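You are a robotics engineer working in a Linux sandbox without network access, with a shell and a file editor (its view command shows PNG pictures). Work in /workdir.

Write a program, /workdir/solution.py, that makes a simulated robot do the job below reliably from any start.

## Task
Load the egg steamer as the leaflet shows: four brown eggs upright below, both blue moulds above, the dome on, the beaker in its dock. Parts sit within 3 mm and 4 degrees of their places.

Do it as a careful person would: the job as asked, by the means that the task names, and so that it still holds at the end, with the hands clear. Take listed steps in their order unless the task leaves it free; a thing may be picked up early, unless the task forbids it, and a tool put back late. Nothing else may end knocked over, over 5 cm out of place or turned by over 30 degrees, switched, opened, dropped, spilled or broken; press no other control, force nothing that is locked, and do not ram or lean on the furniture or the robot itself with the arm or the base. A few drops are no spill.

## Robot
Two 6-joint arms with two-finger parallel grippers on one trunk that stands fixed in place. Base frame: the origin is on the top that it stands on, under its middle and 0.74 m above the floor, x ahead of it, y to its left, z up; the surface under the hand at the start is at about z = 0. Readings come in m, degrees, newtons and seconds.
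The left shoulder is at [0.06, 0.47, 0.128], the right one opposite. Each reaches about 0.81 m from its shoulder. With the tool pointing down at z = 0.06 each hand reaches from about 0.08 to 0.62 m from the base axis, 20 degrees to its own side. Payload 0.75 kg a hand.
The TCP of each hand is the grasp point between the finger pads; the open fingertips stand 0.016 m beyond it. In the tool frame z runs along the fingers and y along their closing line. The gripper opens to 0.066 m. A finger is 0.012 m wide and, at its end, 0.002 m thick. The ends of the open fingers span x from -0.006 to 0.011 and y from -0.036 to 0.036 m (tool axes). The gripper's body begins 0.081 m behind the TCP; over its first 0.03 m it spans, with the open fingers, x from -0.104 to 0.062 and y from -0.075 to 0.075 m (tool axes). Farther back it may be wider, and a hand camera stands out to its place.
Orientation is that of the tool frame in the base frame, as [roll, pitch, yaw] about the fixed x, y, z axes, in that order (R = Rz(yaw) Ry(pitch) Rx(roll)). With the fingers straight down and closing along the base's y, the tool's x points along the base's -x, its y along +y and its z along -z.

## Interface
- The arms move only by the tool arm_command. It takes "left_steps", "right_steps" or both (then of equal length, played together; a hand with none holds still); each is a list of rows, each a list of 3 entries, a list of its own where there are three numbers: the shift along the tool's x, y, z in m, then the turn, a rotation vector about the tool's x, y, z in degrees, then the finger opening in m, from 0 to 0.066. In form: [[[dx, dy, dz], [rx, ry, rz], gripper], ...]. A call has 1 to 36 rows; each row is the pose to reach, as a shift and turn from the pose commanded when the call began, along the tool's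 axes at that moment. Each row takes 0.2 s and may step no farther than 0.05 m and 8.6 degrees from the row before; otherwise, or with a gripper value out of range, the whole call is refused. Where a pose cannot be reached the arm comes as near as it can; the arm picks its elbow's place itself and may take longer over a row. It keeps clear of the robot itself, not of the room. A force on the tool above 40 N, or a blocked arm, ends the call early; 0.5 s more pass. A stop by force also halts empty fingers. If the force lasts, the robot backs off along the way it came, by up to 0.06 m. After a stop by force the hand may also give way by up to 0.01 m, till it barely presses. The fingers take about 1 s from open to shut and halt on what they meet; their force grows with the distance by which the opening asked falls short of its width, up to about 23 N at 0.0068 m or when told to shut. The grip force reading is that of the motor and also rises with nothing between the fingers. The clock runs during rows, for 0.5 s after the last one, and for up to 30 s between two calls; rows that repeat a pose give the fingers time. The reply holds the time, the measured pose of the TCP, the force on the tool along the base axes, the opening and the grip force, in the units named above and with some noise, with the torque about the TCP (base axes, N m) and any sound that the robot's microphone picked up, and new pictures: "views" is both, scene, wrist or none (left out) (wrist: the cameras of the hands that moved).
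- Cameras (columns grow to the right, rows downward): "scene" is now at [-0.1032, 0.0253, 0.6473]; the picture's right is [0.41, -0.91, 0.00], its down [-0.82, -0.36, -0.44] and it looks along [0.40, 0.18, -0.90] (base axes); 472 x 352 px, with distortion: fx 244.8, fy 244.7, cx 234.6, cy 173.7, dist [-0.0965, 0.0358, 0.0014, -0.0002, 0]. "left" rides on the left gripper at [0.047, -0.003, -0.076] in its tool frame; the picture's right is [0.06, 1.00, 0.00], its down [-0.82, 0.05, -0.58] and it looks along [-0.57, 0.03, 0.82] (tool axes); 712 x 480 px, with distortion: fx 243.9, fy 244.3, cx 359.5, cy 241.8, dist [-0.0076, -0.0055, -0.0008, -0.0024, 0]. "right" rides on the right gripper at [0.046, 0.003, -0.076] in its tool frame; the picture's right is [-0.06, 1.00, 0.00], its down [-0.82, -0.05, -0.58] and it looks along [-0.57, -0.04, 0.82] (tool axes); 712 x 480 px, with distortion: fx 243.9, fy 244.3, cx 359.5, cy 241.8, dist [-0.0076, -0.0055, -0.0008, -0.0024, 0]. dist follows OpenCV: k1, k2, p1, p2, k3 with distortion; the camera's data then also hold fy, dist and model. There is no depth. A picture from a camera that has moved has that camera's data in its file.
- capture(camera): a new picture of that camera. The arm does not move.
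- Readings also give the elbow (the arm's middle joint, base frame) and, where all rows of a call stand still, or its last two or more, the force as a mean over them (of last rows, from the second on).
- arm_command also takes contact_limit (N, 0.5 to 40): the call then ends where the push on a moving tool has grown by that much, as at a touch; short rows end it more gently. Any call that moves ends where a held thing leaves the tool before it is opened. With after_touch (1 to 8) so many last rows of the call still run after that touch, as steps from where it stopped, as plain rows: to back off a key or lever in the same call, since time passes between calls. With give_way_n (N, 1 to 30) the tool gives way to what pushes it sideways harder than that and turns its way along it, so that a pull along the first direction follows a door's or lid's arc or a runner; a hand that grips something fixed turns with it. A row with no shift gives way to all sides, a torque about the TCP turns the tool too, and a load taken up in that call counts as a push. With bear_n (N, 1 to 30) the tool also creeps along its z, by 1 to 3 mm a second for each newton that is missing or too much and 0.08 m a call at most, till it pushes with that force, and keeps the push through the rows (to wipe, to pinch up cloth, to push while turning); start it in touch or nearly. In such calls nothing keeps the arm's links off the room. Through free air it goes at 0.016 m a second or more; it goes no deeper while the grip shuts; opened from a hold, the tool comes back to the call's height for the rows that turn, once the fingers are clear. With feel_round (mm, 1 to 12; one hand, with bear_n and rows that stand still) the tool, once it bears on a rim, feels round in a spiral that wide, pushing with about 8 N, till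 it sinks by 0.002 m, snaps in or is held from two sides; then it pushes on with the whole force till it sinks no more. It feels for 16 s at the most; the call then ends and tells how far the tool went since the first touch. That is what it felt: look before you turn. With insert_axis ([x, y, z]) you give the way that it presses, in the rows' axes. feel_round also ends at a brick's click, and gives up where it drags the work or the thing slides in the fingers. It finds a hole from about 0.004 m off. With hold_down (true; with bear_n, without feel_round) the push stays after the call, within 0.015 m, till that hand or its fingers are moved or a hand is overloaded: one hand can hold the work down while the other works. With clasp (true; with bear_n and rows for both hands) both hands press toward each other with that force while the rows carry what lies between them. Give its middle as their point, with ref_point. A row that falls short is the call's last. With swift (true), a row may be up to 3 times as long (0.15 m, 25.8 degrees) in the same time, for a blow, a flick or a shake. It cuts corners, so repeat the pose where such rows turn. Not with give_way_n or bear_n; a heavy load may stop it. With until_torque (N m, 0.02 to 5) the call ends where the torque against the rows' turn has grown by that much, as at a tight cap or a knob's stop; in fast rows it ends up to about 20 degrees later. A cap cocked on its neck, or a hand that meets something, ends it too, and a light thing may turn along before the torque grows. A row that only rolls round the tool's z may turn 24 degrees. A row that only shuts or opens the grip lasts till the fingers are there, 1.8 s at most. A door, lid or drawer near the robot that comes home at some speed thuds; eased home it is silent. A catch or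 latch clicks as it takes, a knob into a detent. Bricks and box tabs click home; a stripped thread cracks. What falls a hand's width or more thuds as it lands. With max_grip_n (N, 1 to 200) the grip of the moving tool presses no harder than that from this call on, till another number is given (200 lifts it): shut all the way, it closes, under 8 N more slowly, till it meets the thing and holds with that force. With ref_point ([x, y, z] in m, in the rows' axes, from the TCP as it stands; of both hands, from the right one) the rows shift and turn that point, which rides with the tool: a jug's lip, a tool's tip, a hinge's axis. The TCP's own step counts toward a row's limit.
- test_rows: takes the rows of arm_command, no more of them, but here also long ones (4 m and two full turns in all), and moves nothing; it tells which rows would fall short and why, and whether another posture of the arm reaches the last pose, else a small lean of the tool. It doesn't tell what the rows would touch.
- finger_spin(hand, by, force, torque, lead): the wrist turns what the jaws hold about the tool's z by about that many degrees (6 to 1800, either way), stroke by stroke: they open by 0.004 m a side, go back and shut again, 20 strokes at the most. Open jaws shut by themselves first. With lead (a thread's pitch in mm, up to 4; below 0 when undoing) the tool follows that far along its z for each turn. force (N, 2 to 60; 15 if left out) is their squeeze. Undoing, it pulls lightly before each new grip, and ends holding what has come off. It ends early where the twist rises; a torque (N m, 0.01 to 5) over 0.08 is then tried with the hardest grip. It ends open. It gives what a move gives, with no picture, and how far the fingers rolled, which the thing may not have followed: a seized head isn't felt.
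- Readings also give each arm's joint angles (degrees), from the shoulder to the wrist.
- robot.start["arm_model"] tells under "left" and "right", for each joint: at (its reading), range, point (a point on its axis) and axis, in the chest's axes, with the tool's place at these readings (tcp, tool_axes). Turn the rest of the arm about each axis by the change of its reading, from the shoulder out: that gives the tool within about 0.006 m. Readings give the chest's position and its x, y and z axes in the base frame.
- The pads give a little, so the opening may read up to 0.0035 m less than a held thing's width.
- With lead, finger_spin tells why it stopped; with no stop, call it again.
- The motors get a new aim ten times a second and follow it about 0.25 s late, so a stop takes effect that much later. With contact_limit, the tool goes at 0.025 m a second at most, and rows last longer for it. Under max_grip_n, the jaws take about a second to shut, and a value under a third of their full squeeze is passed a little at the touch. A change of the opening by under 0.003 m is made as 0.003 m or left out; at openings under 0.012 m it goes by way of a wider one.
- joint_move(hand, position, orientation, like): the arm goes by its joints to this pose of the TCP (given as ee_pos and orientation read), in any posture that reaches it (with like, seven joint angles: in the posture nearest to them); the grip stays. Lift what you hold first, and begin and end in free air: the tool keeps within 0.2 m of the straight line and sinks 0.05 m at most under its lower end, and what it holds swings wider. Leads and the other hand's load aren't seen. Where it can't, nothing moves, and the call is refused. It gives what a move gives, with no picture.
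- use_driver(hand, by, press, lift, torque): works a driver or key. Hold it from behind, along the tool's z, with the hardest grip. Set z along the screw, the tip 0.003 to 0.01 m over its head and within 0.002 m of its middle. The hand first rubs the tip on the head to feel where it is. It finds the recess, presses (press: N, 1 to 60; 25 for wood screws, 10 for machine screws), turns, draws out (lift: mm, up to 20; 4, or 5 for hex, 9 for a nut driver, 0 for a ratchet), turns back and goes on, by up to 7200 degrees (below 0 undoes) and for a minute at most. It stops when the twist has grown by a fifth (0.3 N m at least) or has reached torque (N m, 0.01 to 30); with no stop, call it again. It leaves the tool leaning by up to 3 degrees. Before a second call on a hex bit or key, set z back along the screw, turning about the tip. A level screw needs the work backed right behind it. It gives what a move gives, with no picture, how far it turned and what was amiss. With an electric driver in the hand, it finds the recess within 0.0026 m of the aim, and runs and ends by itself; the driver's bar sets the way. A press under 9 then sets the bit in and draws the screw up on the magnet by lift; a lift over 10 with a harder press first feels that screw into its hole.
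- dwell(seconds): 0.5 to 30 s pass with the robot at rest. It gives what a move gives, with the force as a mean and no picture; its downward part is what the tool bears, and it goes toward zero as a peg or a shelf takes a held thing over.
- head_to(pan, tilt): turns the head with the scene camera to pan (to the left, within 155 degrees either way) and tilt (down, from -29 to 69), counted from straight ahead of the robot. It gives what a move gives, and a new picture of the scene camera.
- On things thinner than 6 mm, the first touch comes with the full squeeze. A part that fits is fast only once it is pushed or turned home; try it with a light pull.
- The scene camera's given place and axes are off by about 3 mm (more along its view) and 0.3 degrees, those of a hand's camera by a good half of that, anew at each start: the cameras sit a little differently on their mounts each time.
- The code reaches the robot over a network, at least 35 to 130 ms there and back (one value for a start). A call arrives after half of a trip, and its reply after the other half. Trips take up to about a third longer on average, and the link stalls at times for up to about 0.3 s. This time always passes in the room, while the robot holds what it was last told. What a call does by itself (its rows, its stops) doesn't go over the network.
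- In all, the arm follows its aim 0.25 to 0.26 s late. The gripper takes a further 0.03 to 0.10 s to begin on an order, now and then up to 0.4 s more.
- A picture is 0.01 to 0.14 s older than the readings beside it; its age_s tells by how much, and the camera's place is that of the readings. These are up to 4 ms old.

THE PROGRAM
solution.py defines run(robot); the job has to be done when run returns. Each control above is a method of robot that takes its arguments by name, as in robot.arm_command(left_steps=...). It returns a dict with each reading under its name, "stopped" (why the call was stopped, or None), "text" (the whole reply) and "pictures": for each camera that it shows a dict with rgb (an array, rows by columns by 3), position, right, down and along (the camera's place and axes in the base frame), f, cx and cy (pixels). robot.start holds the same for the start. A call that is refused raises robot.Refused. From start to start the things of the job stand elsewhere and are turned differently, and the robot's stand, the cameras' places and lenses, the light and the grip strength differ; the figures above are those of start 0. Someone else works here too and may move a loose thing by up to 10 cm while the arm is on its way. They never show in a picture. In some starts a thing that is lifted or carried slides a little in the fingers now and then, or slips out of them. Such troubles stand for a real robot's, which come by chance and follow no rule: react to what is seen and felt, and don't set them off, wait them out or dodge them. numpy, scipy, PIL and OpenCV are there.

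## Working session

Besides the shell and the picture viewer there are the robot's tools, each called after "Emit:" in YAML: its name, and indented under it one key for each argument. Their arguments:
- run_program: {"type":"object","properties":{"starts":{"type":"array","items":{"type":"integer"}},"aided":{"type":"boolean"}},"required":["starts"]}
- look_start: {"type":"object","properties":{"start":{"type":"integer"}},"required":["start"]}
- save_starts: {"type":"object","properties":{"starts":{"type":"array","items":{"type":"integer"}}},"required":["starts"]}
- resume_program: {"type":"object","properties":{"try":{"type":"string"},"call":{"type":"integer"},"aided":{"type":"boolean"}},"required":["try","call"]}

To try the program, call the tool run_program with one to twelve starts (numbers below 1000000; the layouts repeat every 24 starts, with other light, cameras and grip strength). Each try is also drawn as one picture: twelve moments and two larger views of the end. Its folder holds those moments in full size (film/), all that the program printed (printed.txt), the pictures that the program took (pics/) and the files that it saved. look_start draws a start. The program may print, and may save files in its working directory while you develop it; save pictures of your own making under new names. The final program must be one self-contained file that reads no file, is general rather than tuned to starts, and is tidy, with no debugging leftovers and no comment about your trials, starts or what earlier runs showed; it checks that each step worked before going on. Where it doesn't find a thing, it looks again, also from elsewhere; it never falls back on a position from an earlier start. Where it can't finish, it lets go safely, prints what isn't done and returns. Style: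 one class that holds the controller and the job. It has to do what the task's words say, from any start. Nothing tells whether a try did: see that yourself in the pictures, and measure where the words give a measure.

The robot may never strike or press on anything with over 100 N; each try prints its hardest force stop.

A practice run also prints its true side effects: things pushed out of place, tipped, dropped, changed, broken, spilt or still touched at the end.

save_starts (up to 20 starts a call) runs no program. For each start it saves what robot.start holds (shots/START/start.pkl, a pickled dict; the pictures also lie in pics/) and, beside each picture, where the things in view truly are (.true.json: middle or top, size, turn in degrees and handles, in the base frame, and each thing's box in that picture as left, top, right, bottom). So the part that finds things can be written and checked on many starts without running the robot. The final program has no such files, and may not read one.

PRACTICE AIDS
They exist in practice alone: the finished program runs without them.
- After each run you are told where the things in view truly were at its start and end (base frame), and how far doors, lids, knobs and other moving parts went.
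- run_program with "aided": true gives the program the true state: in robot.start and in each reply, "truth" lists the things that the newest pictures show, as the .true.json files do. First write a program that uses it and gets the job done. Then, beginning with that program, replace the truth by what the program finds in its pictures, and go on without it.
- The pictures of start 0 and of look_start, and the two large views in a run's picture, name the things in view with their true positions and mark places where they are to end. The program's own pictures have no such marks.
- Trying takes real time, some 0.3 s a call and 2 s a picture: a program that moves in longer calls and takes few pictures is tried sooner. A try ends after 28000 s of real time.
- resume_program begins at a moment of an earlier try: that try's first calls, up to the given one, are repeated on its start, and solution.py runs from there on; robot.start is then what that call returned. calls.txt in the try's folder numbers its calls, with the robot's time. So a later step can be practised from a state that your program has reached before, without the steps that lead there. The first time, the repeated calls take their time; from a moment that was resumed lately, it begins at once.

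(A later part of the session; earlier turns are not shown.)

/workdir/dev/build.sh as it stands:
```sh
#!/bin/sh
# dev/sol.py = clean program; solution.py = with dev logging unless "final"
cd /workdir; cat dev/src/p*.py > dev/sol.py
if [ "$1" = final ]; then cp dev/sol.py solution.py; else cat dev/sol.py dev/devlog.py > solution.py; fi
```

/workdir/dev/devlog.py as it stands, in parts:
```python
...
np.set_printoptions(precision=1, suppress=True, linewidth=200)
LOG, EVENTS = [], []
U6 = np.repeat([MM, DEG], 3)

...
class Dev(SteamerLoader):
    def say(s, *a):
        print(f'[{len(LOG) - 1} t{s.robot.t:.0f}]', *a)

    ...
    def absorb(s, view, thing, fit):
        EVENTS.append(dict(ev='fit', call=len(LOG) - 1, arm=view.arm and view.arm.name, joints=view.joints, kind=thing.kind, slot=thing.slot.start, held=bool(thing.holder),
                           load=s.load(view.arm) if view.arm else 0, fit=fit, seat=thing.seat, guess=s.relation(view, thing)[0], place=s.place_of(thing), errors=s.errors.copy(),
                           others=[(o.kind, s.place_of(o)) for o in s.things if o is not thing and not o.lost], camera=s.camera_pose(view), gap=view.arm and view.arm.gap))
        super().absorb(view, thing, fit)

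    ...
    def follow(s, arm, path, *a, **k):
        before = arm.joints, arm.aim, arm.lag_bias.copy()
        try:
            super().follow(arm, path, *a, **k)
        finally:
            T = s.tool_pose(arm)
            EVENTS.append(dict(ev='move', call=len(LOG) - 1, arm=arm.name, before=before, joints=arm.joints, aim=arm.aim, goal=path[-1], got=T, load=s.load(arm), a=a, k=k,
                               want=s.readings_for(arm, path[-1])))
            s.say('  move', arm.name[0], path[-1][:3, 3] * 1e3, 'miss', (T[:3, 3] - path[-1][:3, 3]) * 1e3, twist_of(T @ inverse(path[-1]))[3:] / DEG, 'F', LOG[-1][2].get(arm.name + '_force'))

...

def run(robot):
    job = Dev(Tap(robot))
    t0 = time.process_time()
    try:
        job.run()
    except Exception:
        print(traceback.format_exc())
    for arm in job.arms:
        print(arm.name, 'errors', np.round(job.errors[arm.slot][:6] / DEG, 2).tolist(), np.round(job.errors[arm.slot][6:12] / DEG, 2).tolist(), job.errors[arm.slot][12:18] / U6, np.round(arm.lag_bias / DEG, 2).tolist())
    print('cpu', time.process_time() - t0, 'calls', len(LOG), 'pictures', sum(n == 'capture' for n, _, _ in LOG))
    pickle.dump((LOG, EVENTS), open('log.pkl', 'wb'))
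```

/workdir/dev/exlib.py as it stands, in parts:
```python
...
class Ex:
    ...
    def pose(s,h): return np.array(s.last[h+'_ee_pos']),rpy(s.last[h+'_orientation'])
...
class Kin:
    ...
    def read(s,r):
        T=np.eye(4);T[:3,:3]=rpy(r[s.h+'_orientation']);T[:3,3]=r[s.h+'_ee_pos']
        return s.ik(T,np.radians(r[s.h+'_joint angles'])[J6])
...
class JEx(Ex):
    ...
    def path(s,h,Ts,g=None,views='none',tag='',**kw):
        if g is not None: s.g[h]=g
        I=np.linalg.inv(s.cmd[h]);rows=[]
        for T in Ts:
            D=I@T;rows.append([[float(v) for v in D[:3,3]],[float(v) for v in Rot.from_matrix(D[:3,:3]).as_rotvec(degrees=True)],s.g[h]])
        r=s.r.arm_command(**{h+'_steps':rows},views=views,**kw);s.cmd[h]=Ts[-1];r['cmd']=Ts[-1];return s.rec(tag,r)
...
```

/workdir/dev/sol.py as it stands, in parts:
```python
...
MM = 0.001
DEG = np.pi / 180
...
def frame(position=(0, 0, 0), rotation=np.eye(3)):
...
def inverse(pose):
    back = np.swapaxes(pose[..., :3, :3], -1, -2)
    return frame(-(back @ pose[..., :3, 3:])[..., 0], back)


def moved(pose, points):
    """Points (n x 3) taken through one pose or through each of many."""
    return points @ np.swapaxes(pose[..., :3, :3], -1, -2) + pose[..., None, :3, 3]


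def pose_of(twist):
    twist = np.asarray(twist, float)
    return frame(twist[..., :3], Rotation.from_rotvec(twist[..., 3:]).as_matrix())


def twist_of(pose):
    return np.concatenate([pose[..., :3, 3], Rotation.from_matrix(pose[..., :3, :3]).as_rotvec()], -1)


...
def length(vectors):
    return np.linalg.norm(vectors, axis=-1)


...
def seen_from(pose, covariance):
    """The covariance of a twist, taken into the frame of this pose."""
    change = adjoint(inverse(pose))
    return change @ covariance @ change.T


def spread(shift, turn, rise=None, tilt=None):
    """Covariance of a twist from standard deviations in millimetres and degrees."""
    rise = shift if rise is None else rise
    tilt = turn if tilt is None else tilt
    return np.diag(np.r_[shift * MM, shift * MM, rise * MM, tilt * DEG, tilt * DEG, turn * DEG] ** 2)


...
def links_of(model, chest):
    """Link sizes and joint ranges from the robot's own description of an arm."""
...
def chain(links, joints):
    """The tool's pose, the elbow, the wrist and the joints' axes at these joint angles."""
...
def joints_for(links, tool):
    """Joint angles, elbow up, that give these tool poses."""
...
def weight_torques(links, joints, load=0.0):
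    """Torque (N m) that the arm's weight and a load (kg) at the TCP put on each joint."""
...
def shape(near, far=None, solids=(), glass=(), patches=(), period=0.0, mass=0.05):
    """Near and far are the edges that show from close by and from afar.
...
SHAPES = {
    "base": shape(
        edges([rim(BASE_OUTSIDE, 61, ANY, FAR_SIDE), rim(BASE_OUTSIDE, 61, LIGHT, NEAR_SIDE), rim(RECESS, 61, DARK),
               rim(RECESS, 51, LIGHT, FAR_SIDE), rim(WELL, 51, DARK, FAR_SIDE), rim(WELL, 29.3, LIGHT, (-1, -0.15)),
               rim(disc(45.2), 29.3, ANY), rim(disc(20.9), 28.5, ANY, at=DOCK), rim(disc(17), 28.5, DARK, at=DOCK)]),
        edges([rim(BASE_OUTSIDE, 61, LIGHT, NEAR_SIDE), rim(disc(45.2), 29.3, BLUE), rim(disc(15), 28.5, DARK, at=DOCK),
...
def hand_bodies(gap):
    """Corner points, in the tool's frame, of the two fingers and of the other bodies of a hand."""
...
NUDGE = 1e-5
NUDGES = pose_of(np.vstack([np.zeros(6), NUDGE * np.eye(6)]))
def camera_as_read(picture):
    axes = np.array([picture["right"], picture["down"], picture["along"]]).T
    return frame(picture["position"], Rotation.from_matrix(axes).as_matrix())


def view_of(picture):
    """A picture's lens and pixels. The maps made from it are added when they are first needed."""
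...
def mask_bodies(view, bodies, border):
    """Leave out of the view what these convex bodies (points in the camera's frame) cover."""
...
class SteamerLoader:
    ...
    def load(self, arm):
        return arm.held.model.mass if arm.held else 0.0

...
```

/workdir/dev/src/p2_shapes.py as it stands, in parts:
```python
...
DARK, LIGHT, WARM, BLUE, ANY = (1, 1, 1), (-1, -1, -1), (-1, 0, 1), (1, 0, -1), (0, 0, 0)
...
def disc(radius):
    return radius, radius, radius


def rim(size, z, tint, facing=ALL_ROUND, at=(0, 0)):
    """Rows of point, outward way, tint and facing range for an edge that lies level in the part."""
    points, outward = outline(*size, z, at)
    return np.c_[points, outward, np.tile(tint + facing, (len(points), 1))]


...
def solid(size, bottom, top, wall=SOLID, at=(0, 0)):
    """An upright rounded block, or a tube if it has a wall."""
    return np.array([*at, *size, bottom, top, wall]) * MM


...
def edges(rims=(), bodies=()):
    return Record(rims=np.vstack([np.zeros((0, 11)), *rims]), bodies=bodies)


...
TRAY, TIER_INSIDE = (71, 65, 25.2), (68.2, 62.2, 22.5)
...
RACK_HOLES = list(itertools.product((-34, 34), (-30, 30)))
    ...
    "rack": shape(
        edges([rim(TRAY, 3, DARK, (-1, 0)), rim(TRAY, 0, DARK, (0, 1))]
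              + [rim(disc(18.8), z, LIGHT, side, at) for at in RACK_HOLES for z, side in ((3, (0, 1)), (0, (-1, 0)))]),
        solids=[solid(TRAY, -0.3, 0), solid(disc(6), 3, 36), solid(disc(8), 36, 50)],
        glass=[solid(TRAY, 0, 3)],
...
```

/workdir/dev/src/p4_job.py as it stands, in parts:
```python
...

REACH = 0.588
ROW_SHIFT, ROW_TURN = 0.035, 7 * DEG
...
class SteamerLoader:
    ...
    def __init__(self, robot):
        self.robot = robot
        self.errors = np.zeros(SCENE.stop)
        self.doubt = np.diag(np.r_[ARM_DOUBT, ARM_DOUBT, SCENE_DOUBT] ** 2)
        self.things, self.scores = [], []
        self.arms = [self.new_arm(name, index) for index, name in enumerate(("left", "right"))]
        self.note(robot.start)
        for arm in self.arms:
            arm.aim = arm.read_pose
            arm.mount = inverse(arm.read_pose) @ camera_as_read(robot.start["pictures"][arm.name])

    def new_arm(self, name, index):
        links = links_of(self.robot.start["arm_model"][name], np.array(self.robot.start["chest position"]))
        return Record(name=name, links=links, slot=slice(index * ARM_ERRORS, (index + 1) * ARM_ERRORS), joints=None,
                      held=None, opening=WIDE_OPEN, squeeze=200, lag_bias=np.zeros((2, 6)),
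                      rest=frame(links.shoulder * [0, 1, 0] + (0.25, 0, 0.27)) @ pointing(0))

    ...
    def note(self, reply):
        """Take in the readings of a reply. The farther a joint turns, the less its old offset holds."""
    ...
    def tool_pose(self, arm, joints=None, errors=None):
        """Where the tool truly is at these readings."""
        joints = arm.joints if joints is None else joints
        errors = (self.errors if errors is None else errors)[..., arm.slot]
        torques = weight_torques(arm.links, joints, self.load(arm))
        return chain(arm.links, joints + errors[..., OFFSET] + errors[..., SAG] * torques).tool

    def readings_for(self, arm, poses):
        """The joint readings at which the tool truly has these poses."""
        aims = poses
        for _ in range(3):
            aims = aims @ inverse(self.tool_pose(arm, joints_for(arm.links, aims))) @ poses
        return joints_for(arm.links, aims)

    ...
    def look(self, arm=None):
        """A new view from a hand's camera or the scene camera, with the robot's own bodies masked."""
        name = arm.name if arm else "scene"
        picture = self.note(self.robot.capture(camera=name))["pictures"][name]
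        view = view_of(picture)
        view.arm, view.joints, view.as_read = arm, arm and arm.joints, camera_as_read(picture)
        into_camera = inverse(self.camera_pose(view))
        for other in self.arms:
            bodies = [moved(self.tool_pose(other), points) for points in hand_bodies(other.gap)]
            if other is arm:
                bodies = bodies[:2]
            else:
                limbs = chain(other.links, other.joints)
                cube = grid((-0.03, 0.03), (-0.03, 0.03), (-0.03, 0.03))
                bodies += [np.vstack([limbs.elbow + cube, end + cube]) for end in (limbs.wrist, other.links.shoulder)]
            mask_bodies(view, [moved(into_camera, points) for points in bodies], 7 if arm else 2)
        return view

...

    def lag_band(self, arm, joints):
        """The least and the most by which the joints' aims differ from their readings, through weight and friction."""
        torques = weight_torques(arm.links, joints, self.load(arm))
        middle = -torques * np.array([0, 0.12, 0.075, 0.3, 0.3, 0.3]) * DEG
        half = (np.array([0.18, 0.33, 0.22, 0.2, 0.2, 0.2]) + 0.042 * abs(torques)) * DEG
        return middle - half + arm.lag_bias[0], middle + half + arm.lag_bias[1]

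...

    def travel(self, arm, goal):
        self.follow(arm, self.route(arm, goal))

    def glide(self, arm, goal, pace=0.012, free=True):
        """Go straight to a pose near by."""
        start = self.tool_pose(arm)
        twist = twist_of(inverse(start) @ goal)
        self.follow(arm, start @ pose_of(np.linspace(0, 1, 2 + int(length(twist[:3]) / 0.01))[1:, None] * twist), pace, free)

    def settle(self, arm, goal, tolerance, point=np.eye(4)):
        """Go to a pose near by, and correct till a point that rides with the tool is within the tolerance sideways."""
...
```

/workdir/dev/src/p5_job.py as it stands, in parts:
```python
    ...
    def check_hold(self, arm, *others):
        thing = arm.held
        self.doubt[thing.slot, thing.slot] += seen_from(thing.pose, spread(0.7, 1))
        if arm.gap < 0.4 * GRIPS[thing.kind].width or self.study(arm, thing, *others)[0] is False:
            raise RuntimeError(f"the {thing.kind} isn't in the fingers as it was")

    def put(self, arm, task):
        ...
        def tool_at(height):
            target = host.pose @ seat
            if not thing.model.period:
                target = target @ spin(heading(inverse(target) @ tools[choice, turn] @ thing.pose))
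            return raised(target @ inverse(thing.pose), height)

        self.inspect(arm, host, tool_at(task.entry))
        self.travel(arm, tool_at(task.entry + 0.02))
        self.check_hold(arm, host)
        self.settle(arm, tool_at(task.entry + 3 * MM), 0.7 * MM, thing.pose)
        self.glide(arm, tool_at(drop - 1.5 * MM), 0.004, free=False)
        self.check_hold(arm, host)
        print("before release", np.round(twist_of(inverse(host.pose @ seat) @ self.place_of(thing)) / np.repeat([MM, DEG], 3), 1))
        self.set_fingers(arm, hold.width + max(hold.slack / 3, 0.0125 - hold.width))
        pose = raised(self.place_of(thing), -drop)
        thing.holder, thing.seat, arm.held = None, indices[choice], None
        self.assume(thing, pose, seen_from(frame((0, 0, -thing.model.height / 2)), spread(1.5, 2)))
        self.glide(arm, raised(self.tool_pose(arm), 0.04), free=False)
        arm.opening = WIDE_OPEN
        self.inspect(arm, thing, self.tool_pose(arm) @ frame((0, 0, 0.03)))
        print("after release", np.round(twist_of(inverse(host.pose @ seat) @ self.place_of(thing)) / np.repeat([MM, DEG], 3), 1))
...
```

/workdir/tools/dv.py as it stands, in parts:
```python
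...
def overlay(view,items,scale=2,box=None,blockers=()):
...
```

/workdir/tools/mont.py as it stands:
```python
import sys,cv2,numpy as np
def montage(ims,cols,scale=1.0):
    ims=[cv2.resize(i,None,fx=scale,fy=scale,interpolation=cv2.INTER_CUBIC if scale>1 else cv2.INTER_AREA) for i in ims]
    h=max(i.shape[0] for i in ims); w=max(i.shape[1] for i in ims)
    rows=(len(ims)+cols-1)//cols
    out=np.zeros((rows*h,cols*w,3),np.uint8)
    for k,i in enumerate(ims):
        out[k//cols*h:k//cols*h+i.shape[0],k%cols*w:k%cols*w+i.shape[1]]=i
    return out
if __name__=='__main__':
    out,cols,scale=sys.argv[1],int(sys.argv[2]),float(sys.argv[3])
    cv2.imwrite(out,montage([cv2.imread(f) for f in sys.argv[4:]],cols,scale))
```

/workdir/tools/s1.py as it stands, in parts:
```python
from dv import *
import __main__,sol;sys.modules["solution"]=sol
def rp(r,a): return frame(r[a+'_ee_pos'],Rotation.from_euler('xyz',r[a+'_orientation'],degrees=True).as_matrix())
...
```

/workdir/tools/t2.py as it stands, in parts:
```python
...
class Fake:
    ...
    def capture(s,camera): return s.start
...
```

```bash
cd /workdir/tools; cat > s4.py <<'E'
from s1 import *
LOG,EV=pickle.load(open('/workdir/runs/010_start0/log.pkl','rb'))
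st=LOG[0][2];L=links_of(st['arm_model']['left'],np.array(st['chest position']));R=[];C=[];Q=[]
for i,(n,kw,r) in enumerate(LOG[1:],1):
    if n=='joint_move': aim=frame(kw['position'],Rotation.from_euler('xyz',kw['orientation'],degrees=True).as_matrix())
    elif n=='arm_command': s=kw['left_steps'][-1];aim=aim@pose_of(np.r_[s[0],np.array(s[1])*DEG])
    P=rp(r,'left');q=joints_for(L,P);R.append((joints_for(L,aim)-q)/DEG);C.append(np.r_[(aim[:3,3]-P[:3,3])/MM,twist_of(aim@inverse(P))[3:]/DEG]);Q.append(np.r_[q/DEG,weight_torques(L,q)])
R=np.array(R);C=np.array(C);Q=np.array(Q)
print(R[:8]);print(LOG[1][2]['text'][:300]);print(Q[[0,30,54,64,98,122]])
for a,b in ((35,55),(79,99)): print(C[a:b].mean(0),C[a:b].std(0))
print(np.corrcoef(np.vstack([C[a:b]-C[a:b].mean(0) for a,b in ((35,55),(56,65),(67,75),(79,99))]).T))
print(C[10:31].T[:3])
E
python s4.py
```

```text
[[-0.15 -0.39  0.22  0.09 -0.52 -0.07]
 [-0.12 -0.46 -0.1   0.16 -0.17 -0.04]
 [-0.06 -0.5  -0.08  0.22 -0.09  0.03]
 [ 0.05 -0.57 -0.22  0.2  -0.03  0.14]
 [ 0.09 -0.62 -0.21  0.26  0.07  0.08]
 [ 0.05 -0.68 -0.23  0.33  0.11 -0.06]
 [ 0.01 -0.76 -0.19  0.39  0.2  -0.1 ]
 [ 0.08 -0.76 -0.26 -0.15  0.26  0.08]]
t: 1.1
left_ee_pos: [0.3699, 0.3307, 0.2188]
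left_orientation: [-180.0, -0.7, 162.9]
left_force: [0.4, -0.7, 1.4]
left_torque: [0.06, 0.12, -0.03]
left_finger_gap: 0.0659
left_finger_force: 0.0
left_joint angles: [24.2, -3.2, 0.0, 95.6, 0.1, 88.4, 7.1]
left_elbow: [0.0988, 0.4531, 0.4309]
right_ee_p
[[-24.16  -3.23  95.6   -0.09  88.32  -7.06   0.     5.98   4.84   0.    -0.01   0.  ]
 [-22.76  -4.23  97.96   1.7   89.36  -5.77   0.     5.8    4.8   -0.03  -0.05  -0.  ]
 [-15.63 -11.84 105.3    8.65  96.39   1.53   0.     4.61   4.7   -0.13  -0.15  -0.  ]
 [ -5.62 -21.99 115.13  18.68 106.44  11.57   0.     3.03   4.56  -0.26  -0.28  -0.  ]
 [-22.48  -5.38  98.67   2.03  89.62  -5.49   0.     5.64   4.8   -0.03  -0.04  -0.  ]
 [-24.92  -2.85  96.26  -0.29  87.26  -7.8    0.     6.03   4.84   0.    -0.01   0.  ]]
[-0.47  2.48  6.48 -0.09 -0.91  0.12] [0.51 0.41 0.51 0.13 0.15 0.14]
[ 3.48 -1.92  5.11 -0.53 -1.01 -0.15] [0.73 0.63 0.36 0.15 0.13 0.12]
[[ 1.    0.23 -0.11  0.03 -0.09  0.06]
 [ 0.23  1.    0.03 -0.05 -0.11  0.32]
 [-0.11  0.03  1.   -0.25 -0.11 -0.11]
 [ 0.03 -0.05 -0.25  1.    0.19 -0.08]
 [-0.09 -0.11 -0.11  0.19  1.   -0.08]
 [ 0.06  0.32 -0.11 -0.08 -0.08  1.  ]]
[[-0.73 -0.79 -1.45 -1.22 -0.38 -0.54 -0.31 -0.28 -0.15  0.58  1.01  0.64  0.47  0.29 -0.08 -0.66  0.46 -0.21 -0.4  -0.48 -0.66]
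 [ 1.49  1.41  1.24  1.66  1.78  2.41  2.73  2.75  1.97  2.09  2.21  2.43  1.74  2.46  2.88  2.49  1.61  1.22  1.84  1.55  2.16]
 [ 7.03  7.67  7.82  8.46  8.1   8.25  8.19  8.14  8.28  9.02  8.47  8.51  8.66  8.6   8.65  8.69  8.54  8.38  8.33  8.47  8.52]]
```

```bash
cd /workdir
python - <<'E'
import re
p='dev/src/p4_job.py';s=open(p).read()
s=s.replace('''REACH = 0.588''','''# How far the joints' aims lead their readings: for each N m of weight, for friction, and for friction with each N m.
LAG = np.array([[0, 0.1, 0.1, 0.3, 0.3, 0.3], [0.16, 0.28, 0.18, 0.17, 0.19, 0.13], [0, 0.04, 0.04, 0.04, 0.04, 0]]) * DEG
LAG_DOUBT = np.r_[np.zeros(6), 0.35 * LAG.ravel()]

REACH = 0.588''')
s=s.replace('''            arm.aim = arm.read_pose
            arm.mount''','''            self.forget_aim(arm)
            arm.mount''')
s=s.replace("squeeze=200, lag_bias=np.zeros((2, 6)),","squeeze=200, lag=LAG, lag_doubt=np.diag(LAG_DOUBT ** 2),")
a=s.index('    def lag_band(');b=s.index('    def travel(')
s=s[:a]+'''    def lag_terms(self, arm, joints, side):
        """What the joints' lag grows with. Side is the way that each joint last turned, or 0."""
        torques = weight_torques(arm.links, joints, self.load(arm))
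        return np.stack([-torques, side, side * abs(torques)])

    def forget_aim(self, arm):
        """The commanded pose isn't read, so it is guessed at the start and after a stop."""
        arm.aim = chain(arm.links, arm.joints + (arm.lag * self.lag_terms(arm, arm.joints, np.zeros(6))).sum(0)).tool
        arm.lag_doubt[:6, :6] += seen_from(inverse(arm.aim), spread(4, 0.7))

    def learn_lag(self, arm, side):
        """Correct the commanded pose and the lag by how far the joints that turned ended behind their aims."""
        aims = joints_for(arm.links, NUDGES @ arm.aim)
        response = (aims[1:] - aims[0]).T / NUDGE
        terms = self.lag_terms(arm, arm.joints, side)
        scatter = seen_from(inverse(arm.aim), spread(0.6, 0.15))
        arm.lag_doubt[:6, :6] += 0.05 * scatter
        slopes = np.hstack([-response, *map(np.diag, terms)])
        noise = response @ scatter @ response.T + np.diag(np.where(side, 0.08 * DEG, 0.6 * DEG) ** 2)
        surprise = aims[0] - arm.joints - (arm.lag * terms).sum(0)
        if surprise @ np.linalg.solve(slopes @ arm.lag_doubt @ slopes.T + noise, surprise) > 40:
            arm.lag_doubt[:6, :6] += 100 * scatter
        gain = np.linalg.solve(slopes @ arm.lag_doubt @ slopes.T + noise, slopes @ arm.lag_doubt).T
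        change = gain @ surprise
        arm.aim, arm.lag = pose_of(change[:6]) @ arm.aim, arm.lag + change[6:].reshape(LAG.shape)
        arm.lag_doubt -= gain @ slopes @ arm.lag_doubt

    def command(self, arm, aims):
        """Send these commanded tool poses as rows."""
        for first in range(0, len(aims), 36):
            part = np.array(aims[first:first + 36])
            rows = [[twist[:3].tolist(), (twist[3:] / DEG).tolist(), arm.opening] for twist in twist_of(inverse(arm.aim) @ part)]
            reply = self.note(self.robot.arm_command(**{arm.name + "_steps": rows}, views="none", max_grip_n=arm.squeeze))
            arm.aim = part[-1]
            if reply["stopped"]:
                self.forget_aim(arm)
                raise RuntimeError(f"the {arm.name} arm was stopped: {reply['stopped']}")

    def follow(self, arm, path, pace=ROW_SHIFT, free=True):
        """Lead the tool along true poses, aiming ahead of the joints by their lag. In free air, learn that lag."""
        joints = np.vstack([arm.joints, self.readings_for(arm, np.array(path))])
        tools = chain(arm.links, joints).tool
        steps = twist_of(inverse(tools[:-1]) @ tools[1:])
        run = np.r_[0, np.cumsum(np.maximum(length(steps[:, :3]) / pace, length(steps[:, 3:]) / ROW_TURN) + 1e-6)]
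        shares = np.linspace(0, 1, 2 + int(1.4 * run[-1]))[1:]
        shares -= 0.4 * np.sin(2 * np.pi * shares) / (2 * np.pi)
        aims, reached, turned, side = [arm.aim], arm.joints, arm.joints, np.zeros(6)
        for here in np.stack([np.interp(shares * run[-1], run, column) for column in joints.T], -1):
            turning = abs(here - reached) > 0.06 * DEG
            turned = np.where(turning & (side * (here - reached) < 0), reached, turned)
            side, reached = np.where(turning, np.sign(here - reached), side), np.where(turning, here, reached)
            aim = chain(arm.links, here + (arm.lag * self.lag_terms(arm, here, side)).sum(0)).tool
            twist = twist_of(inverse(aims[-1]) @ aim)
            count = 1 + int(max(length(twist[:3]) / 0.048, length(twist[3:]) / (8.3 * DEG)))
            aims += list(aims[-1] @ pose_of(np.arange(1, count + 1)[:, None] / count * twist))
        self.command(arm, aims[1:] + aims[-1:])
        if free:
            self.learn_lag(arm, side * (side * (arm.joints - turned) > 0.2 * DEG))

'''+s[b:]
open(p,'w').write(s)
p='dev/src/p5_job.py';s=open(p).read()
a=s.index("        self.settle(arm, tool_at(task.entry + 3 * MM)");b=s.index('        print("before release"')
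s=s[:a]+'''        for aside in ((0, 0), (0, 0), (1.2, 1.2), (-1.2, -1.2), (1.2, -1.2), (-1.2, 1.2)):
            shift = frame(host.pose[:3, :2] @ aside * MM)
            self.settle(arm, shift @ tool_at(task.entry + 2.5 * MM), 0.7 * MM, thing.pose)
            goal = shift @ tool_at(max(task.entry - 4.5 * MM, drop - 1.5 * MM))
            self.glide(arm, goal, 0.003, free=False)
            if self.tool_pose(arm)[Z, 3] - goal[Z, 3] < 2.2 * MM:
                break
            print("caught", aside)
            self.glide(arm, tool_at(task.entry + 0.01), free=False)
            self.check_hold(arm, host)
        self.glide(arm, tool_at(drop - 1.5 * MM), 0.004, free=False)
        self.check_hold(arm, host)
'''+s[b:]
open(p,'w').write(s)
p='dev/devlog.py';s=open(p).read()
s=s.replace("arm.lag_bias.copy()","arm.lag.copy()").replace("np.round(arm.lag_bias / DEG, 2)","np.round(arm.lag / DEG, 2)")
open(p,'w').write(s)
E
dev/build.sh; python -c "import solution"; python - <<'E'
import json
T=json.load(open('/workdir/shots/0/pics/000_scene.true.json'))
T=T if isinstance(T,list) else T['things']
print(T[3]);print([t['name'] for t in T])
E
```

```text
{'name': 'brown egg', 'centre': [0.096, 0.021, 0.028], 'size': [0.043, 0.043, 0.056], 'yaw': 125.0, 'tilt': 0, 'foot_top_z': [0.0, 0.056], 'box': [260, 207, 276, 224]}
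['egg steamer base', 'water pan', 'egg rack', 'brown egg', 'brown egg', 'brown egg', 'brown egg', 'upper tier', 'blue egg bite mould', 'blue egg bite mould', 'steamer dome', 'water beaker', 'waffle iron base', 'leaflet', 'upper waffle plate', 'lower waffle plate']
```

Emit:
run_program:
  starts: [0]
  aided: true

```text
start 0: the program ran to its end; ended at 76 s after 47 calls; force stops 0; side effects: es rack is still touched; picture: runs/011_start0/film.png
truly, at the start (base frame, m): egg steamer base middle [0.367, 0.244, 0.031], turned -92.0 degrees; water pan middle [0.265, 0.435, 0.01], turned -90.0 degrees; egg rack middle [0.506, 0.58, 0.025], turned -165.0 degrees; brown egg middle [0.096, 0.021, 0.028], turned 125.0 degrees; brown egg middle [0.107, 0.098, 0.028], turned -41.0 degrees; brown egg middle [0.153, -0.089, 0.028], turned 26.0 degrees; brown egg middle [0.299, 0.011, 0.031], turned -90.0 degrees; upper tier middle [0.419, 0.047, 0.045], turned -86.0 degrees; blue egg bite mould middle [0.24, 0.165, 0.015], turned 22.0 degrees; blue egg bite mould middle [0.167, 0.287, 0.015], turned -49.0 degrees; steamer dome middle [0.266, 0.608, 0.034], turned 87.0 degrees; water beaker middle [0.128, 0.204, 0.03], turned 128.0 degrees; waffle iron base middle [0.382, -0.49, 0.045], turned -90.0 degrees; leaflet middle [0.619, -0.46, 0.133], turned -90.0 degrees; upper waffle plate middle [0.44, -0.305, 0.023], turned -90.0 degrees; lower waffle plate middle [0.305, -0.305, 0.006], turned -90.0 degrees
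truly, at the end (base frame, m): egg steamer base middle [0.367, 0.244, 0.031], turned -92.0 degrees; water pan middle [0.368, 0.268, 0.038], turned -92.0 degrees; egg rack middle [0.368, 0.266, 0.075], turned 88.0 degrees; brown egg middle [0.096, 0.021, 0.028], turned 125.0 degrees; brown egg middle [0.107, 0.098, 0.028], turned -41.0 degrees; brown egg middle [0.153, -0.089, 0.028], turned 26.0 degrees; brown egg middle [0.299, 0.011, 0.031], turned -90.0 degrees; upper tier middle [0.419, 0.047, 0.045], turned -86.0 degrees; blue egg bite mould middle [0.24, 0.165, 0.015], turned 22.0 degrees; blue egg bite mould middle [0.167, 0.287, 0.015], turned -49.0 degrees; steamer dome middle [0.266, 0.608, 0.034], turned 87.0 degrees; water beaker middle [0.128, 0.204, 0.03], turned 128.0 degrees; leaflet middle [0.615, 0.26, 0.133], turned -92.0 degrees; wooden egg holder middle [0.265, 0.045, 0.01], turned -90.0 degrees; clamp knob middle [0.21, -0.4, 0.011], turned -90.0 degrees; waffle iron base middle [0.382, -0.49, 0.045], turned -90.0 degrees
.5]
[37 t62]   fingers (0, 200) gap 0.0149 22.8
[38 t64]   move l [506.2 582.3  77.8] miss [-0.2 -0.1 -1.2] [-0.  -0.1  0.1] F [0.6, 0.8, -3.8]
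[39 t64]    see l rack* True n107 m0.60 s0 [ 0.2 -0.1 -0.1 -0.2  0.1 -0.1]
[39 t64] PUT left rack
[40 t70]   move l [269.  217.8 138.7] miss [-0.2  1.9 -0.1] [ 0.2 -0.2  0.3] F [-2.7, 4.3, -1.6]
[41 t70]    see l base True n156 m0.69 s2 [ 1.  -0.8 -0.5 -0.1  0.2 -0.2]
[41 t70]    see l rack* True n106 m0.68 s1 [-0.1 -0.2 -0.   0.3  0.  -0. ]
[42 t72]   move l [368.9 267.7 128.6] miss [-1.1  0.6 -2.5] [0.  0.2 0.2] F [-1.0, 0.8, 1.4]
[43 t72]    see l base True n32 m0.87 s3 [-0.6 -0.3 -0.7 -0.3  0.2 -0. ]
[43 t72]    see l rack* True n106 m0.55 s0 n106 m0.56 s0 [-0.  -0.1 -0.2  0.1 -0.1 -0. ]
[43 t72]    see l tier True n56 m0.80 s1 [-0.5 -0.7  0.1 -0.   0.1  0.3]
[44 t73]   move l [368.9 267.7 111.2] miss [-0.4  0.3  0.1] [-0.2 -0.1 -0. ] F [0.7, 0.5, 2.1]
[45 t74]   move l [368.9 267.7 104.2] miss [-0.  -0.   0.9] [-0.1 -0.2 -0.1] F [1.1, 0.2, 1.4]
[46 t76]   move l [368.9 267.7  97.2] miss [ 0.2 -0.3  2.7] [-0.1 -0.   0. ] F [-5.0, 3.0, 6.7]
[47 t76]    see l base True n169 m0.59 s3 n169 m0.60 s1 [ 0.2 -0.4  0.3 -0.1 -0.1 -0.2]
[47 t76]    see l rack* False n107 m0.31 s6 n106 m0.40 s5 [ 1.  -2.   3.1  0.6  0.6 -0.3]
[47 t76]    see l tier True n51 m0.81 s3 [-0.2  0.2 -0.9  0.1 -0.   0.2]
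Traceback (most recent call last):
  File "solution.py", line 1395, in run
    job.run()
    ~~~~~~~^^
  File "solution.py", line 1302, in run
    self.work_on(task)
    ~~~~~~~~~~~~^^^^^^
  File "solution.py", line 1295, in work_on
    self.put(arm, task)
    ~~~~~~~~^^^^^^^^^^^
  File "solution.py", line 1388, in put
    return super().put(arm, *a, **k)
           ~~~~~~~~~~~^^^^^^^^^^^^^^
  File "solution.py", line 1260, in put
    self.check_hold(arm, host)
    ~~~~~~~~~~~~~~~^^^^^^^^^^^
  File "solution.py", line 1226, in check_hold
    raise RuntimeError(f"the {thing.kind} isn't in the fingers as it was")
RuntimeError: the rack isn't in the fingers as it was

left errors [0.19, 0.73, -0.39, 0.67, 1.17, 0.19] [0.0, -0.01, -0.13, -0.1, -0.18, 0.0] [-0.7  0.6 -2.2 -0.1 -0.   0. ] [[0.0, 0.11, 0.08, 0.31, 0.32, 0.3], [0.12, 0.29, 0.18, 0.11, 0.16, 0.12], [0.0, 0.05, 0.04, 0.04, 0.04, 0.0]]
right errors [0.0, 0.0, 0.0, 0.0, 0.0, 0.0] [0.0, 0.0, 0.0, 0.0, 0.0, 0.0] [0. 0. 0. 0. 0. 0.] [[0.0, 0.11, 0.12, 0.3, 0.3, 0.3], [0.16, 0.23, 0.14, 0.17, 0.17, 0.13], [0.0, 0.04, 0.03, 0.04, 0.04, 0.0]]
cpu 12.293393284 calls 48 pictures 17
```

```bash
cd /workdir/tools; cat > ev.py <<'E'
"""ev.py RUN call[:kind|full] ... -> v/a.png"""
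from dv import *
import glob,sol,os;sys.modules['solution']=sol
def load(run):
    d=glob.glob(f'/workdir/runs/{run}*')[0];LOG,EV=pickle.load(open(d+'/log.pkl','rb'))
    files=sorted(f for f in glob.glob(d+'/pics/*.png') if not os.path.basename(f).startswith('000_'))
    caps=[i for i,(n,kw,r) in enumerate(LOG) if i and r['pictures']]
    assert len(files)==len(caps),(len(files),len(caps))
    return Record(d=d,LOG=LOG,EV=EV,pic=dict(zip(caps,files)))
def get_view(R,call):
    n,kw,r=R.LOG[call];cam,p=next(iter(r['pictures'].items()))
    v=view_of({**p,'rgb':cv2.imread(R.pic[call])[:,:,::-1].copy()});v.as_read=camera_as_read(p)
    if cam!='scene':
        T=frame(r[cam+'_ee_pos'],Rotation.from_euler('xyz',r[cam+'_orientation'],degrees=True).as_matrix())
        mask_bodies(v,[moved(inverse(v.as_read)@T,b) for b in hand_bodies(r[cam+'_finger_gap'])[:2]],7)
    return v
def blk(e,pose): return [(inverse(P)@pose,SHAPES[k].solids) for k,P in e['others'] if len(SHAPES[k].solids)]
if __name__=='__main__':
    R=load(sys.argv[1]);ims=[];W=int(os.environ.get('W',620))
    for a in sys.argv[2:]:
        call,kind=(a.split(':')+[''])[:2];call=int(call);v=get_view(R,call);items=[]
        for e in R.EV:
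            if e['ev']=='measure' and e['call']==call and kind in('',e['kind']):
                P=e['fits'][-1].pose if e['fits'] else e['guess'];items.append((e['kind'],P,blk(e,P)))
        im=overlay(v,items,3,'auto' if kind and items else None);s=min(W/im.shape[1],W*.75/im.shape[0]);im=cv2.resize(im,None,fx=s,fy=s,interpolation=cv2.INTER_AREA)
        cv2.putText(im,a,(3,14),0,.5,(0,255,255),1);ims.append(im)
    cv2.imwrite('/workdir/v/a.png',montage(ims,min(len(ims),1280//W)))
E
python ev.py 011 39:rack 47:rack
```

```text
Traceback (most recent call last):
  File "/workdir/tools/ev.py", line 21, in <module>
    call,kind=(a.split(':')+[''])[:2];call=int(call);v=get_view(R,call);items=[]
                                                       ~~~~~~~~^^^^^^^^
  File "/workdir/tools/ev.py", line 14, in get_view
    T=frame(r[cam+'_ee_pos'],Rotation.from_euler('xyz',r[cam+'_orientation'],degrees=True).as_matrix())
            ~^^^^^^^^^^^^^^^
KeyError: 'left_ee_pos'
```

View /workdir/v/a.png

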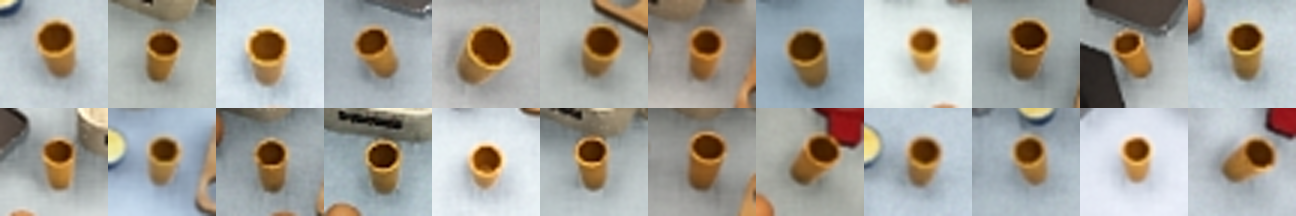

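```bash
cd /workdir/tools; python - <<'E'
p='ev.py';s=open(p).read()
s=s.replace("    if cam!='scene':\n","    if cam!='scene':\n        r=next(x[2] for x in R.LOG[call::-1] if cam+'_ee_pos' in x[2])\n")
open(p,'w').write(s)
E
python ev.py 011 39:rack 47:rack; python - <<'E'
from ev import *
R=load('011');st=R.LOG[0][2];print(R.LOG[39][2].keys(),R.LOG[39][2]['pictures']['left'],R.LOG[39][2]['text'])
def rp(r,a): return frame(r[a+'_ee_pos'],Rotation.from_euler('xyz',r[a+'_orientation'],degrees=True).as_matrix())
M=inverse(rp(st,'left'))@camera_as_read(st['pictures']['left'])
for c in R.pic:
    if 'left' in R.LOG[c][2]['pictures']: print(c,twist_of(inverse(rp(R.LOG[c-1][2],'left')@M)@camera_as_read(R.LOG[c][2]['pictures']['left']))/np.repeat([MM,DEG],3))
E
```

```text
dict_keys(['stopped', 'text', 'taken', 'truth', 'pictures']) {'position': array([0.47, 0.55, 0.15]), 'right': array([-0.76,  0.65, -0.02]), 'down': array([0.52, 0.63, 0.58]), 'along': array([ 0.39,  0.43, -0.82]), 'f': 243.9, 'cx': 359.5, 'cy': 241.8, 'fy': 244.3, 'dist': array([-0.01, -0.01, -0.  , -0.  ,  0.  ]), 'model': 'radial', 'age_s': 0.09} taken
7 [-0.14  0.06  0.02  0.01 -0.    0.01]
9 [-0.76  0.05  0.07  0.06  0.07  0.01]
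11 [-0.05  0.28 -0.31  0.04  0.06  0.05]
13 [-0.01  0.2  -0.08  0.07 -0.03  0.04]
15 [ 0.03  0.26 -0.03  0.03 -0.02  0.05]
19 [-0.    0.4  -0.15  0.08  0.03  0.07]
21 [-0.19  0.39 -0.05  0.06  0.05  0.07]
23 [0.06 0.29 0.01 0.03 0.04 0.08]
27 [-0.2   0.51  0.17  0.03  0.04  0.05]
31 [-0.25 -0.14 -0.13 -0.01  0.02  0.06]
33 [ 0.16  0.23  0.18  0.02 -0.01  0.05]
35 [ 0.36  0.61  0.05  0.06  0.02 -0.05]
39 [-0.23  0.48  0.27  0.02  0.09  0.01]
41 [-0.58  0.06 -0.14  0.06 -0.01  0.06]
43 [-0.46  0.01 -0.44  0.    0.03  0.08]
47 [-0.28  0.18  0.18 -0.    0.04  0.08]
```

View /workdir/v/a.png

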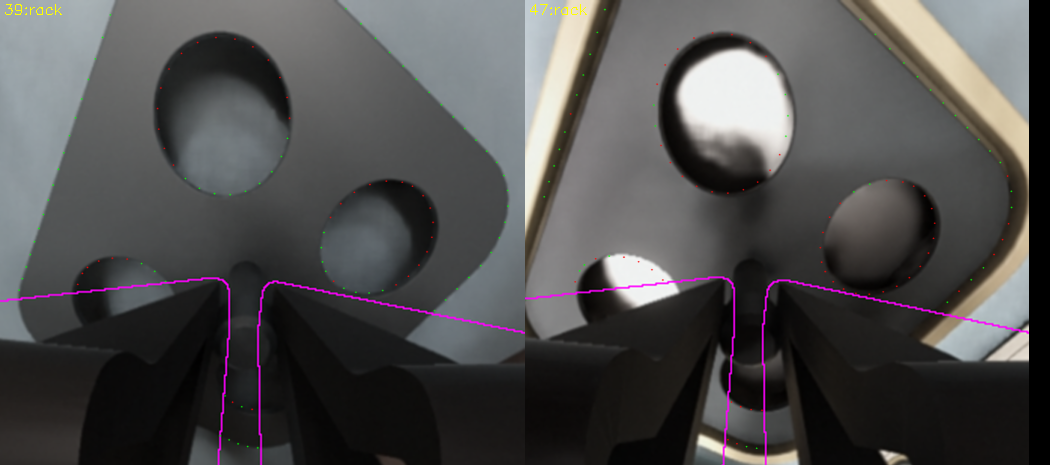

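```bash
cd /workdir/tools; cat > zm.py <<'E'
"""zm.py RUN scale call:x0,y0,x1,y1 ... gamma-lifted crops"""
from ev import *
R=load(sys.argv[1]);sc=float(sys.argv[2]);ims=[]
for a in sys.argv[3:]:
    c,b=a.split(':');x0,y0,x1,y1=map(int,b.split(','));im=cv2.imread(R.pic[int(c)])[y0:y1,x0:x1]
    im=(255*(im/255)**float(os.environ.get('G',.7))).astype(np.uint8);im=cv2.resize(im,None,fx=sc,fy=sc,interpolation=cv2.INTER_CUBIC);cv2.putText(im,a,(3,14),0,.5,(0,255,255),1);ims.append(im)
cv2.imwrite('/workdir/v/a.png',montage(ims,max(1,min(len(ims),1300//max(i.shape[1] for i in ims)))))
E
python zm.py 011 1.2 33:200,0,550,300 35:200,0,550,300 39:200,0,550,300 41:200,0,550,300 43:200,0,550,300 47:200,0,550,300
```

```text
(no output)
```

View /workdir/v/a.png

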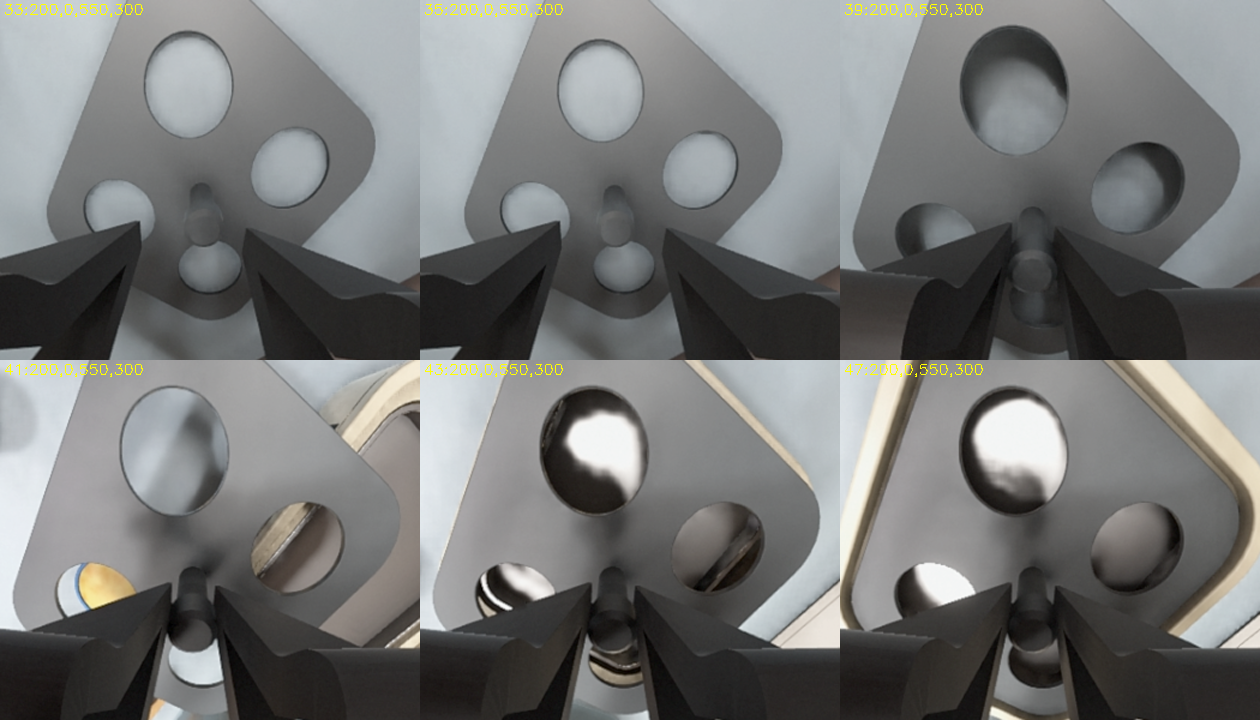

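```bash
cd /workdir; python - <<'E'
p='dev/src/p2_shapes.py';s=open(p).read()
old=s[s.index('        edges([rim(TRAY, 3, DARK, (-1, 0))'):s.index('        solids=[solid(TRAY, -0.3, 0)')]
s=s.replace(old,'''        edges([rim(TRAY, 3, ANY, (-1, 0)), rim(TRAY, 0, ANY, (0, 1))]
              + [rim(disc(18.8), z, tint, side, at) for at in RACK_HOLES
                 for z, tint, side in ((3, ANY, (0, 1)), (3, DARK, (-1, -0.25)), (0, ANY, (-1, 0)))]),
        edges([rim(TRAY, 1.5, ANY)] + [rim(disc(18.3), 1.5, ANY, at=at) for at in RACK_HOLES]),
''')
open(p,'w').write(s)
p='dev/src/p4_job.py';s=open(p).read()
s=s.replace('''        picture = self.note(self.robot.capture(camera=name))["pictures"][name]
        view = view_of(picture)
        view.arm, view.joints, view.as_read = arm, arm and arm.joints, camera_as_read(picture)
''','''        picture = self.robot.capture(camera=name)["pictures"][name]
        view = view_of(picture)
        view.arm, view.as_read = arm, camera_as_read(picture)
        if arm:
            view.joints = arm.joints = joints_for(arm.links, view.as_read @ inverse(arm.mount))
''')
open(p,'w').write(s)
p='dev/devlog.py';s=open(p).read()
s=s.replace("joints=view.joints,","joints=view.arm and view.joints,")
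s=s.replace('''    def say(s, *a):
        print(f'[{len(LOG) - 1} t{s.robot.t:.0f}]', *a)''','''    def say(s, *a):
        print(f'[{len(LOG) - 1} t{s.robot.t:.0f}]', *a, file=TRACE, flush=True)''')
s=s.replace("LOG, EVENTS = [], []","LOG, EVENTS = [], []\nTRACE = None")
s=s.replace("def run(robot):\n    job","def run(robot):\n    global TRACE\n    TRACE = open('trace.txt', 'w')\n    job")
s=s.replace("        print(arm.name, 'errors'","        job.say(arm.name, 'errors'")
open(p,'w').write(s)
E
dev/build.sh; python -c "import solution"
```

```text
(no output)
```

Emit:
run_program:
  starts: [0]
  aided: true

```text
start 0: the program ran to its end; ended at 92 s after 57 calls; force stops 0; side effects: none; picture: runs/012_start0/film.png
truly, at the start (base frame, m): egg steamer base middle [0.367, 0.244, 0.031], turned -92.0 degrees; water pan middle [0.265, 0.435, 0.01], turned -90.0 degrees; egg rack middle [0.506, 0.58, 0.025], turned -165.0 degrees; brown egg middle [0.096, 0.021, 0.028], turned 125.0 degrees; brown egg middle [0.107, 0.098, 0.028], turned -41.0 degrees; brown egg middle [0.153, -0.089, 0.028], turned 26.0 degrees; brown egg middle [0.299, 0.011, 0.031], turned -90.0 degrees; upper tier middle [0.419, 0.047, 0.045], turned -86.0 degrees; blue egg bite mould middle [0.24, 0.165, 0.015], turned 22.0 degrees; blue egg bite mould middle [0.167, 0.287, 0.015], turned -49.0 degrees; steamer dome middle [0.266, 0.608, 0.034], turned 87.0 degrees; water beaker middle [0.128, 0.204, 0.03], turned 128.0 degrees; waffle iron base middle [0.382, -0.49, 0.045], turned -90.0 degrees; leaflet middle [0.619, -0.46, 0.133], turned -90.0 degrees; upper waffle plate middle [0.44, -0.305, 0.023], turned -90.0 degrees; lower waffle plate middle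 [0.305, -0.305, 0.006], turned -90.0 degrees
truly, at the end (base frame, m): egg steamer base middle [0.367, 0.244, 0.031], turned -92.0 degrees; water pan middle [0.368, 0.267, 0.038], turned -92.0 degrees; egg rack middle [0.368, 0.266, 0.075], turned 88.0 degrees; brown egg middle [0.096, 0.021, 0.028], turned 125.0 degrees; brown egg middle [0.107, 0.098, 0.028], turned -41.0 degrees; brown egg middle [0.153, -0.089, 0.028], turned 26.0 degrees; brown egg middle [0.299, 0.011, 0.031], turned -90.0 degrees; upper tier middle [0.419, 0.047, 0.045], turned -86.0 degrees; blue egg bite mould middle [0.24, 0.165, 0.015], turned 22.0 degrees; blue egg bite mould middle [0.167, 0.287, 0.015], turned -49.0 degrees; steamer dome middle [0.266, 0.608, 0.034], turned 87.0 degrees; water beaker middle [0.128, 0.204, 0.03], turned 128.0 degrees; wooden egg holder middle [0.265, 0.045, 0.01], turned -90.0 degrees; clamp knob middle [0.21, -0.4, 0.011], turned -90.0 degrees; waffle iron top middle [0.344, -0.14, 0.012], turned -90.0 degrees; waffle iron base middle [0.382, -0.49, 0.045], turned -90.0 degrees
before release [-0.3 -0.8 14.   0.2 -0.1  0. ]
after release [ 0.8 -0.4 -0.9  0.3  0.1  0.2]
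before release [ 0.1  0.8  0.8  0.3 -0.5 -0.1]
after release [-0.   1.1  0.9  0.1 -0.6 -0.1]
Traceback (most recent call last):
  File "solution.py", line 1402, in run
    job.run()
    ~~~~~~~^^
  File "solution.py", line 1306, in run
    self.work_on(task)
    ~~~~~~~~~~~~^^^^^^
  File "solution.py", line 1298, in work_on
    self.take(arm, thing, grasp)
    ~~~~~~~~~^^^^^^^^^^^^^^^^^^^
  File "solution.py", line 1389, in take
    return super().take(arm, thing, grasp, *a, **k)
           ~~~~~~~~~~~~^^^^^^^^^^^^^^^^^^^^^^^^^^^^
  File "solution.py", line 1210, in take
    self.inspect(arm, thing, thing.pose @ grasp)
    ~~~~~~~~~~~~^^^^^^^^^^^^^^^^^^^^^^^^^^^^^^^^
  File "solution.py", line 1205, in inspect
    raise RuntimeError(f"the {thing.kind} isn't where it was")
RuntimeError: the egg isn't where it was

cpu 14.349146363000001 calls 58 pictures 19
```

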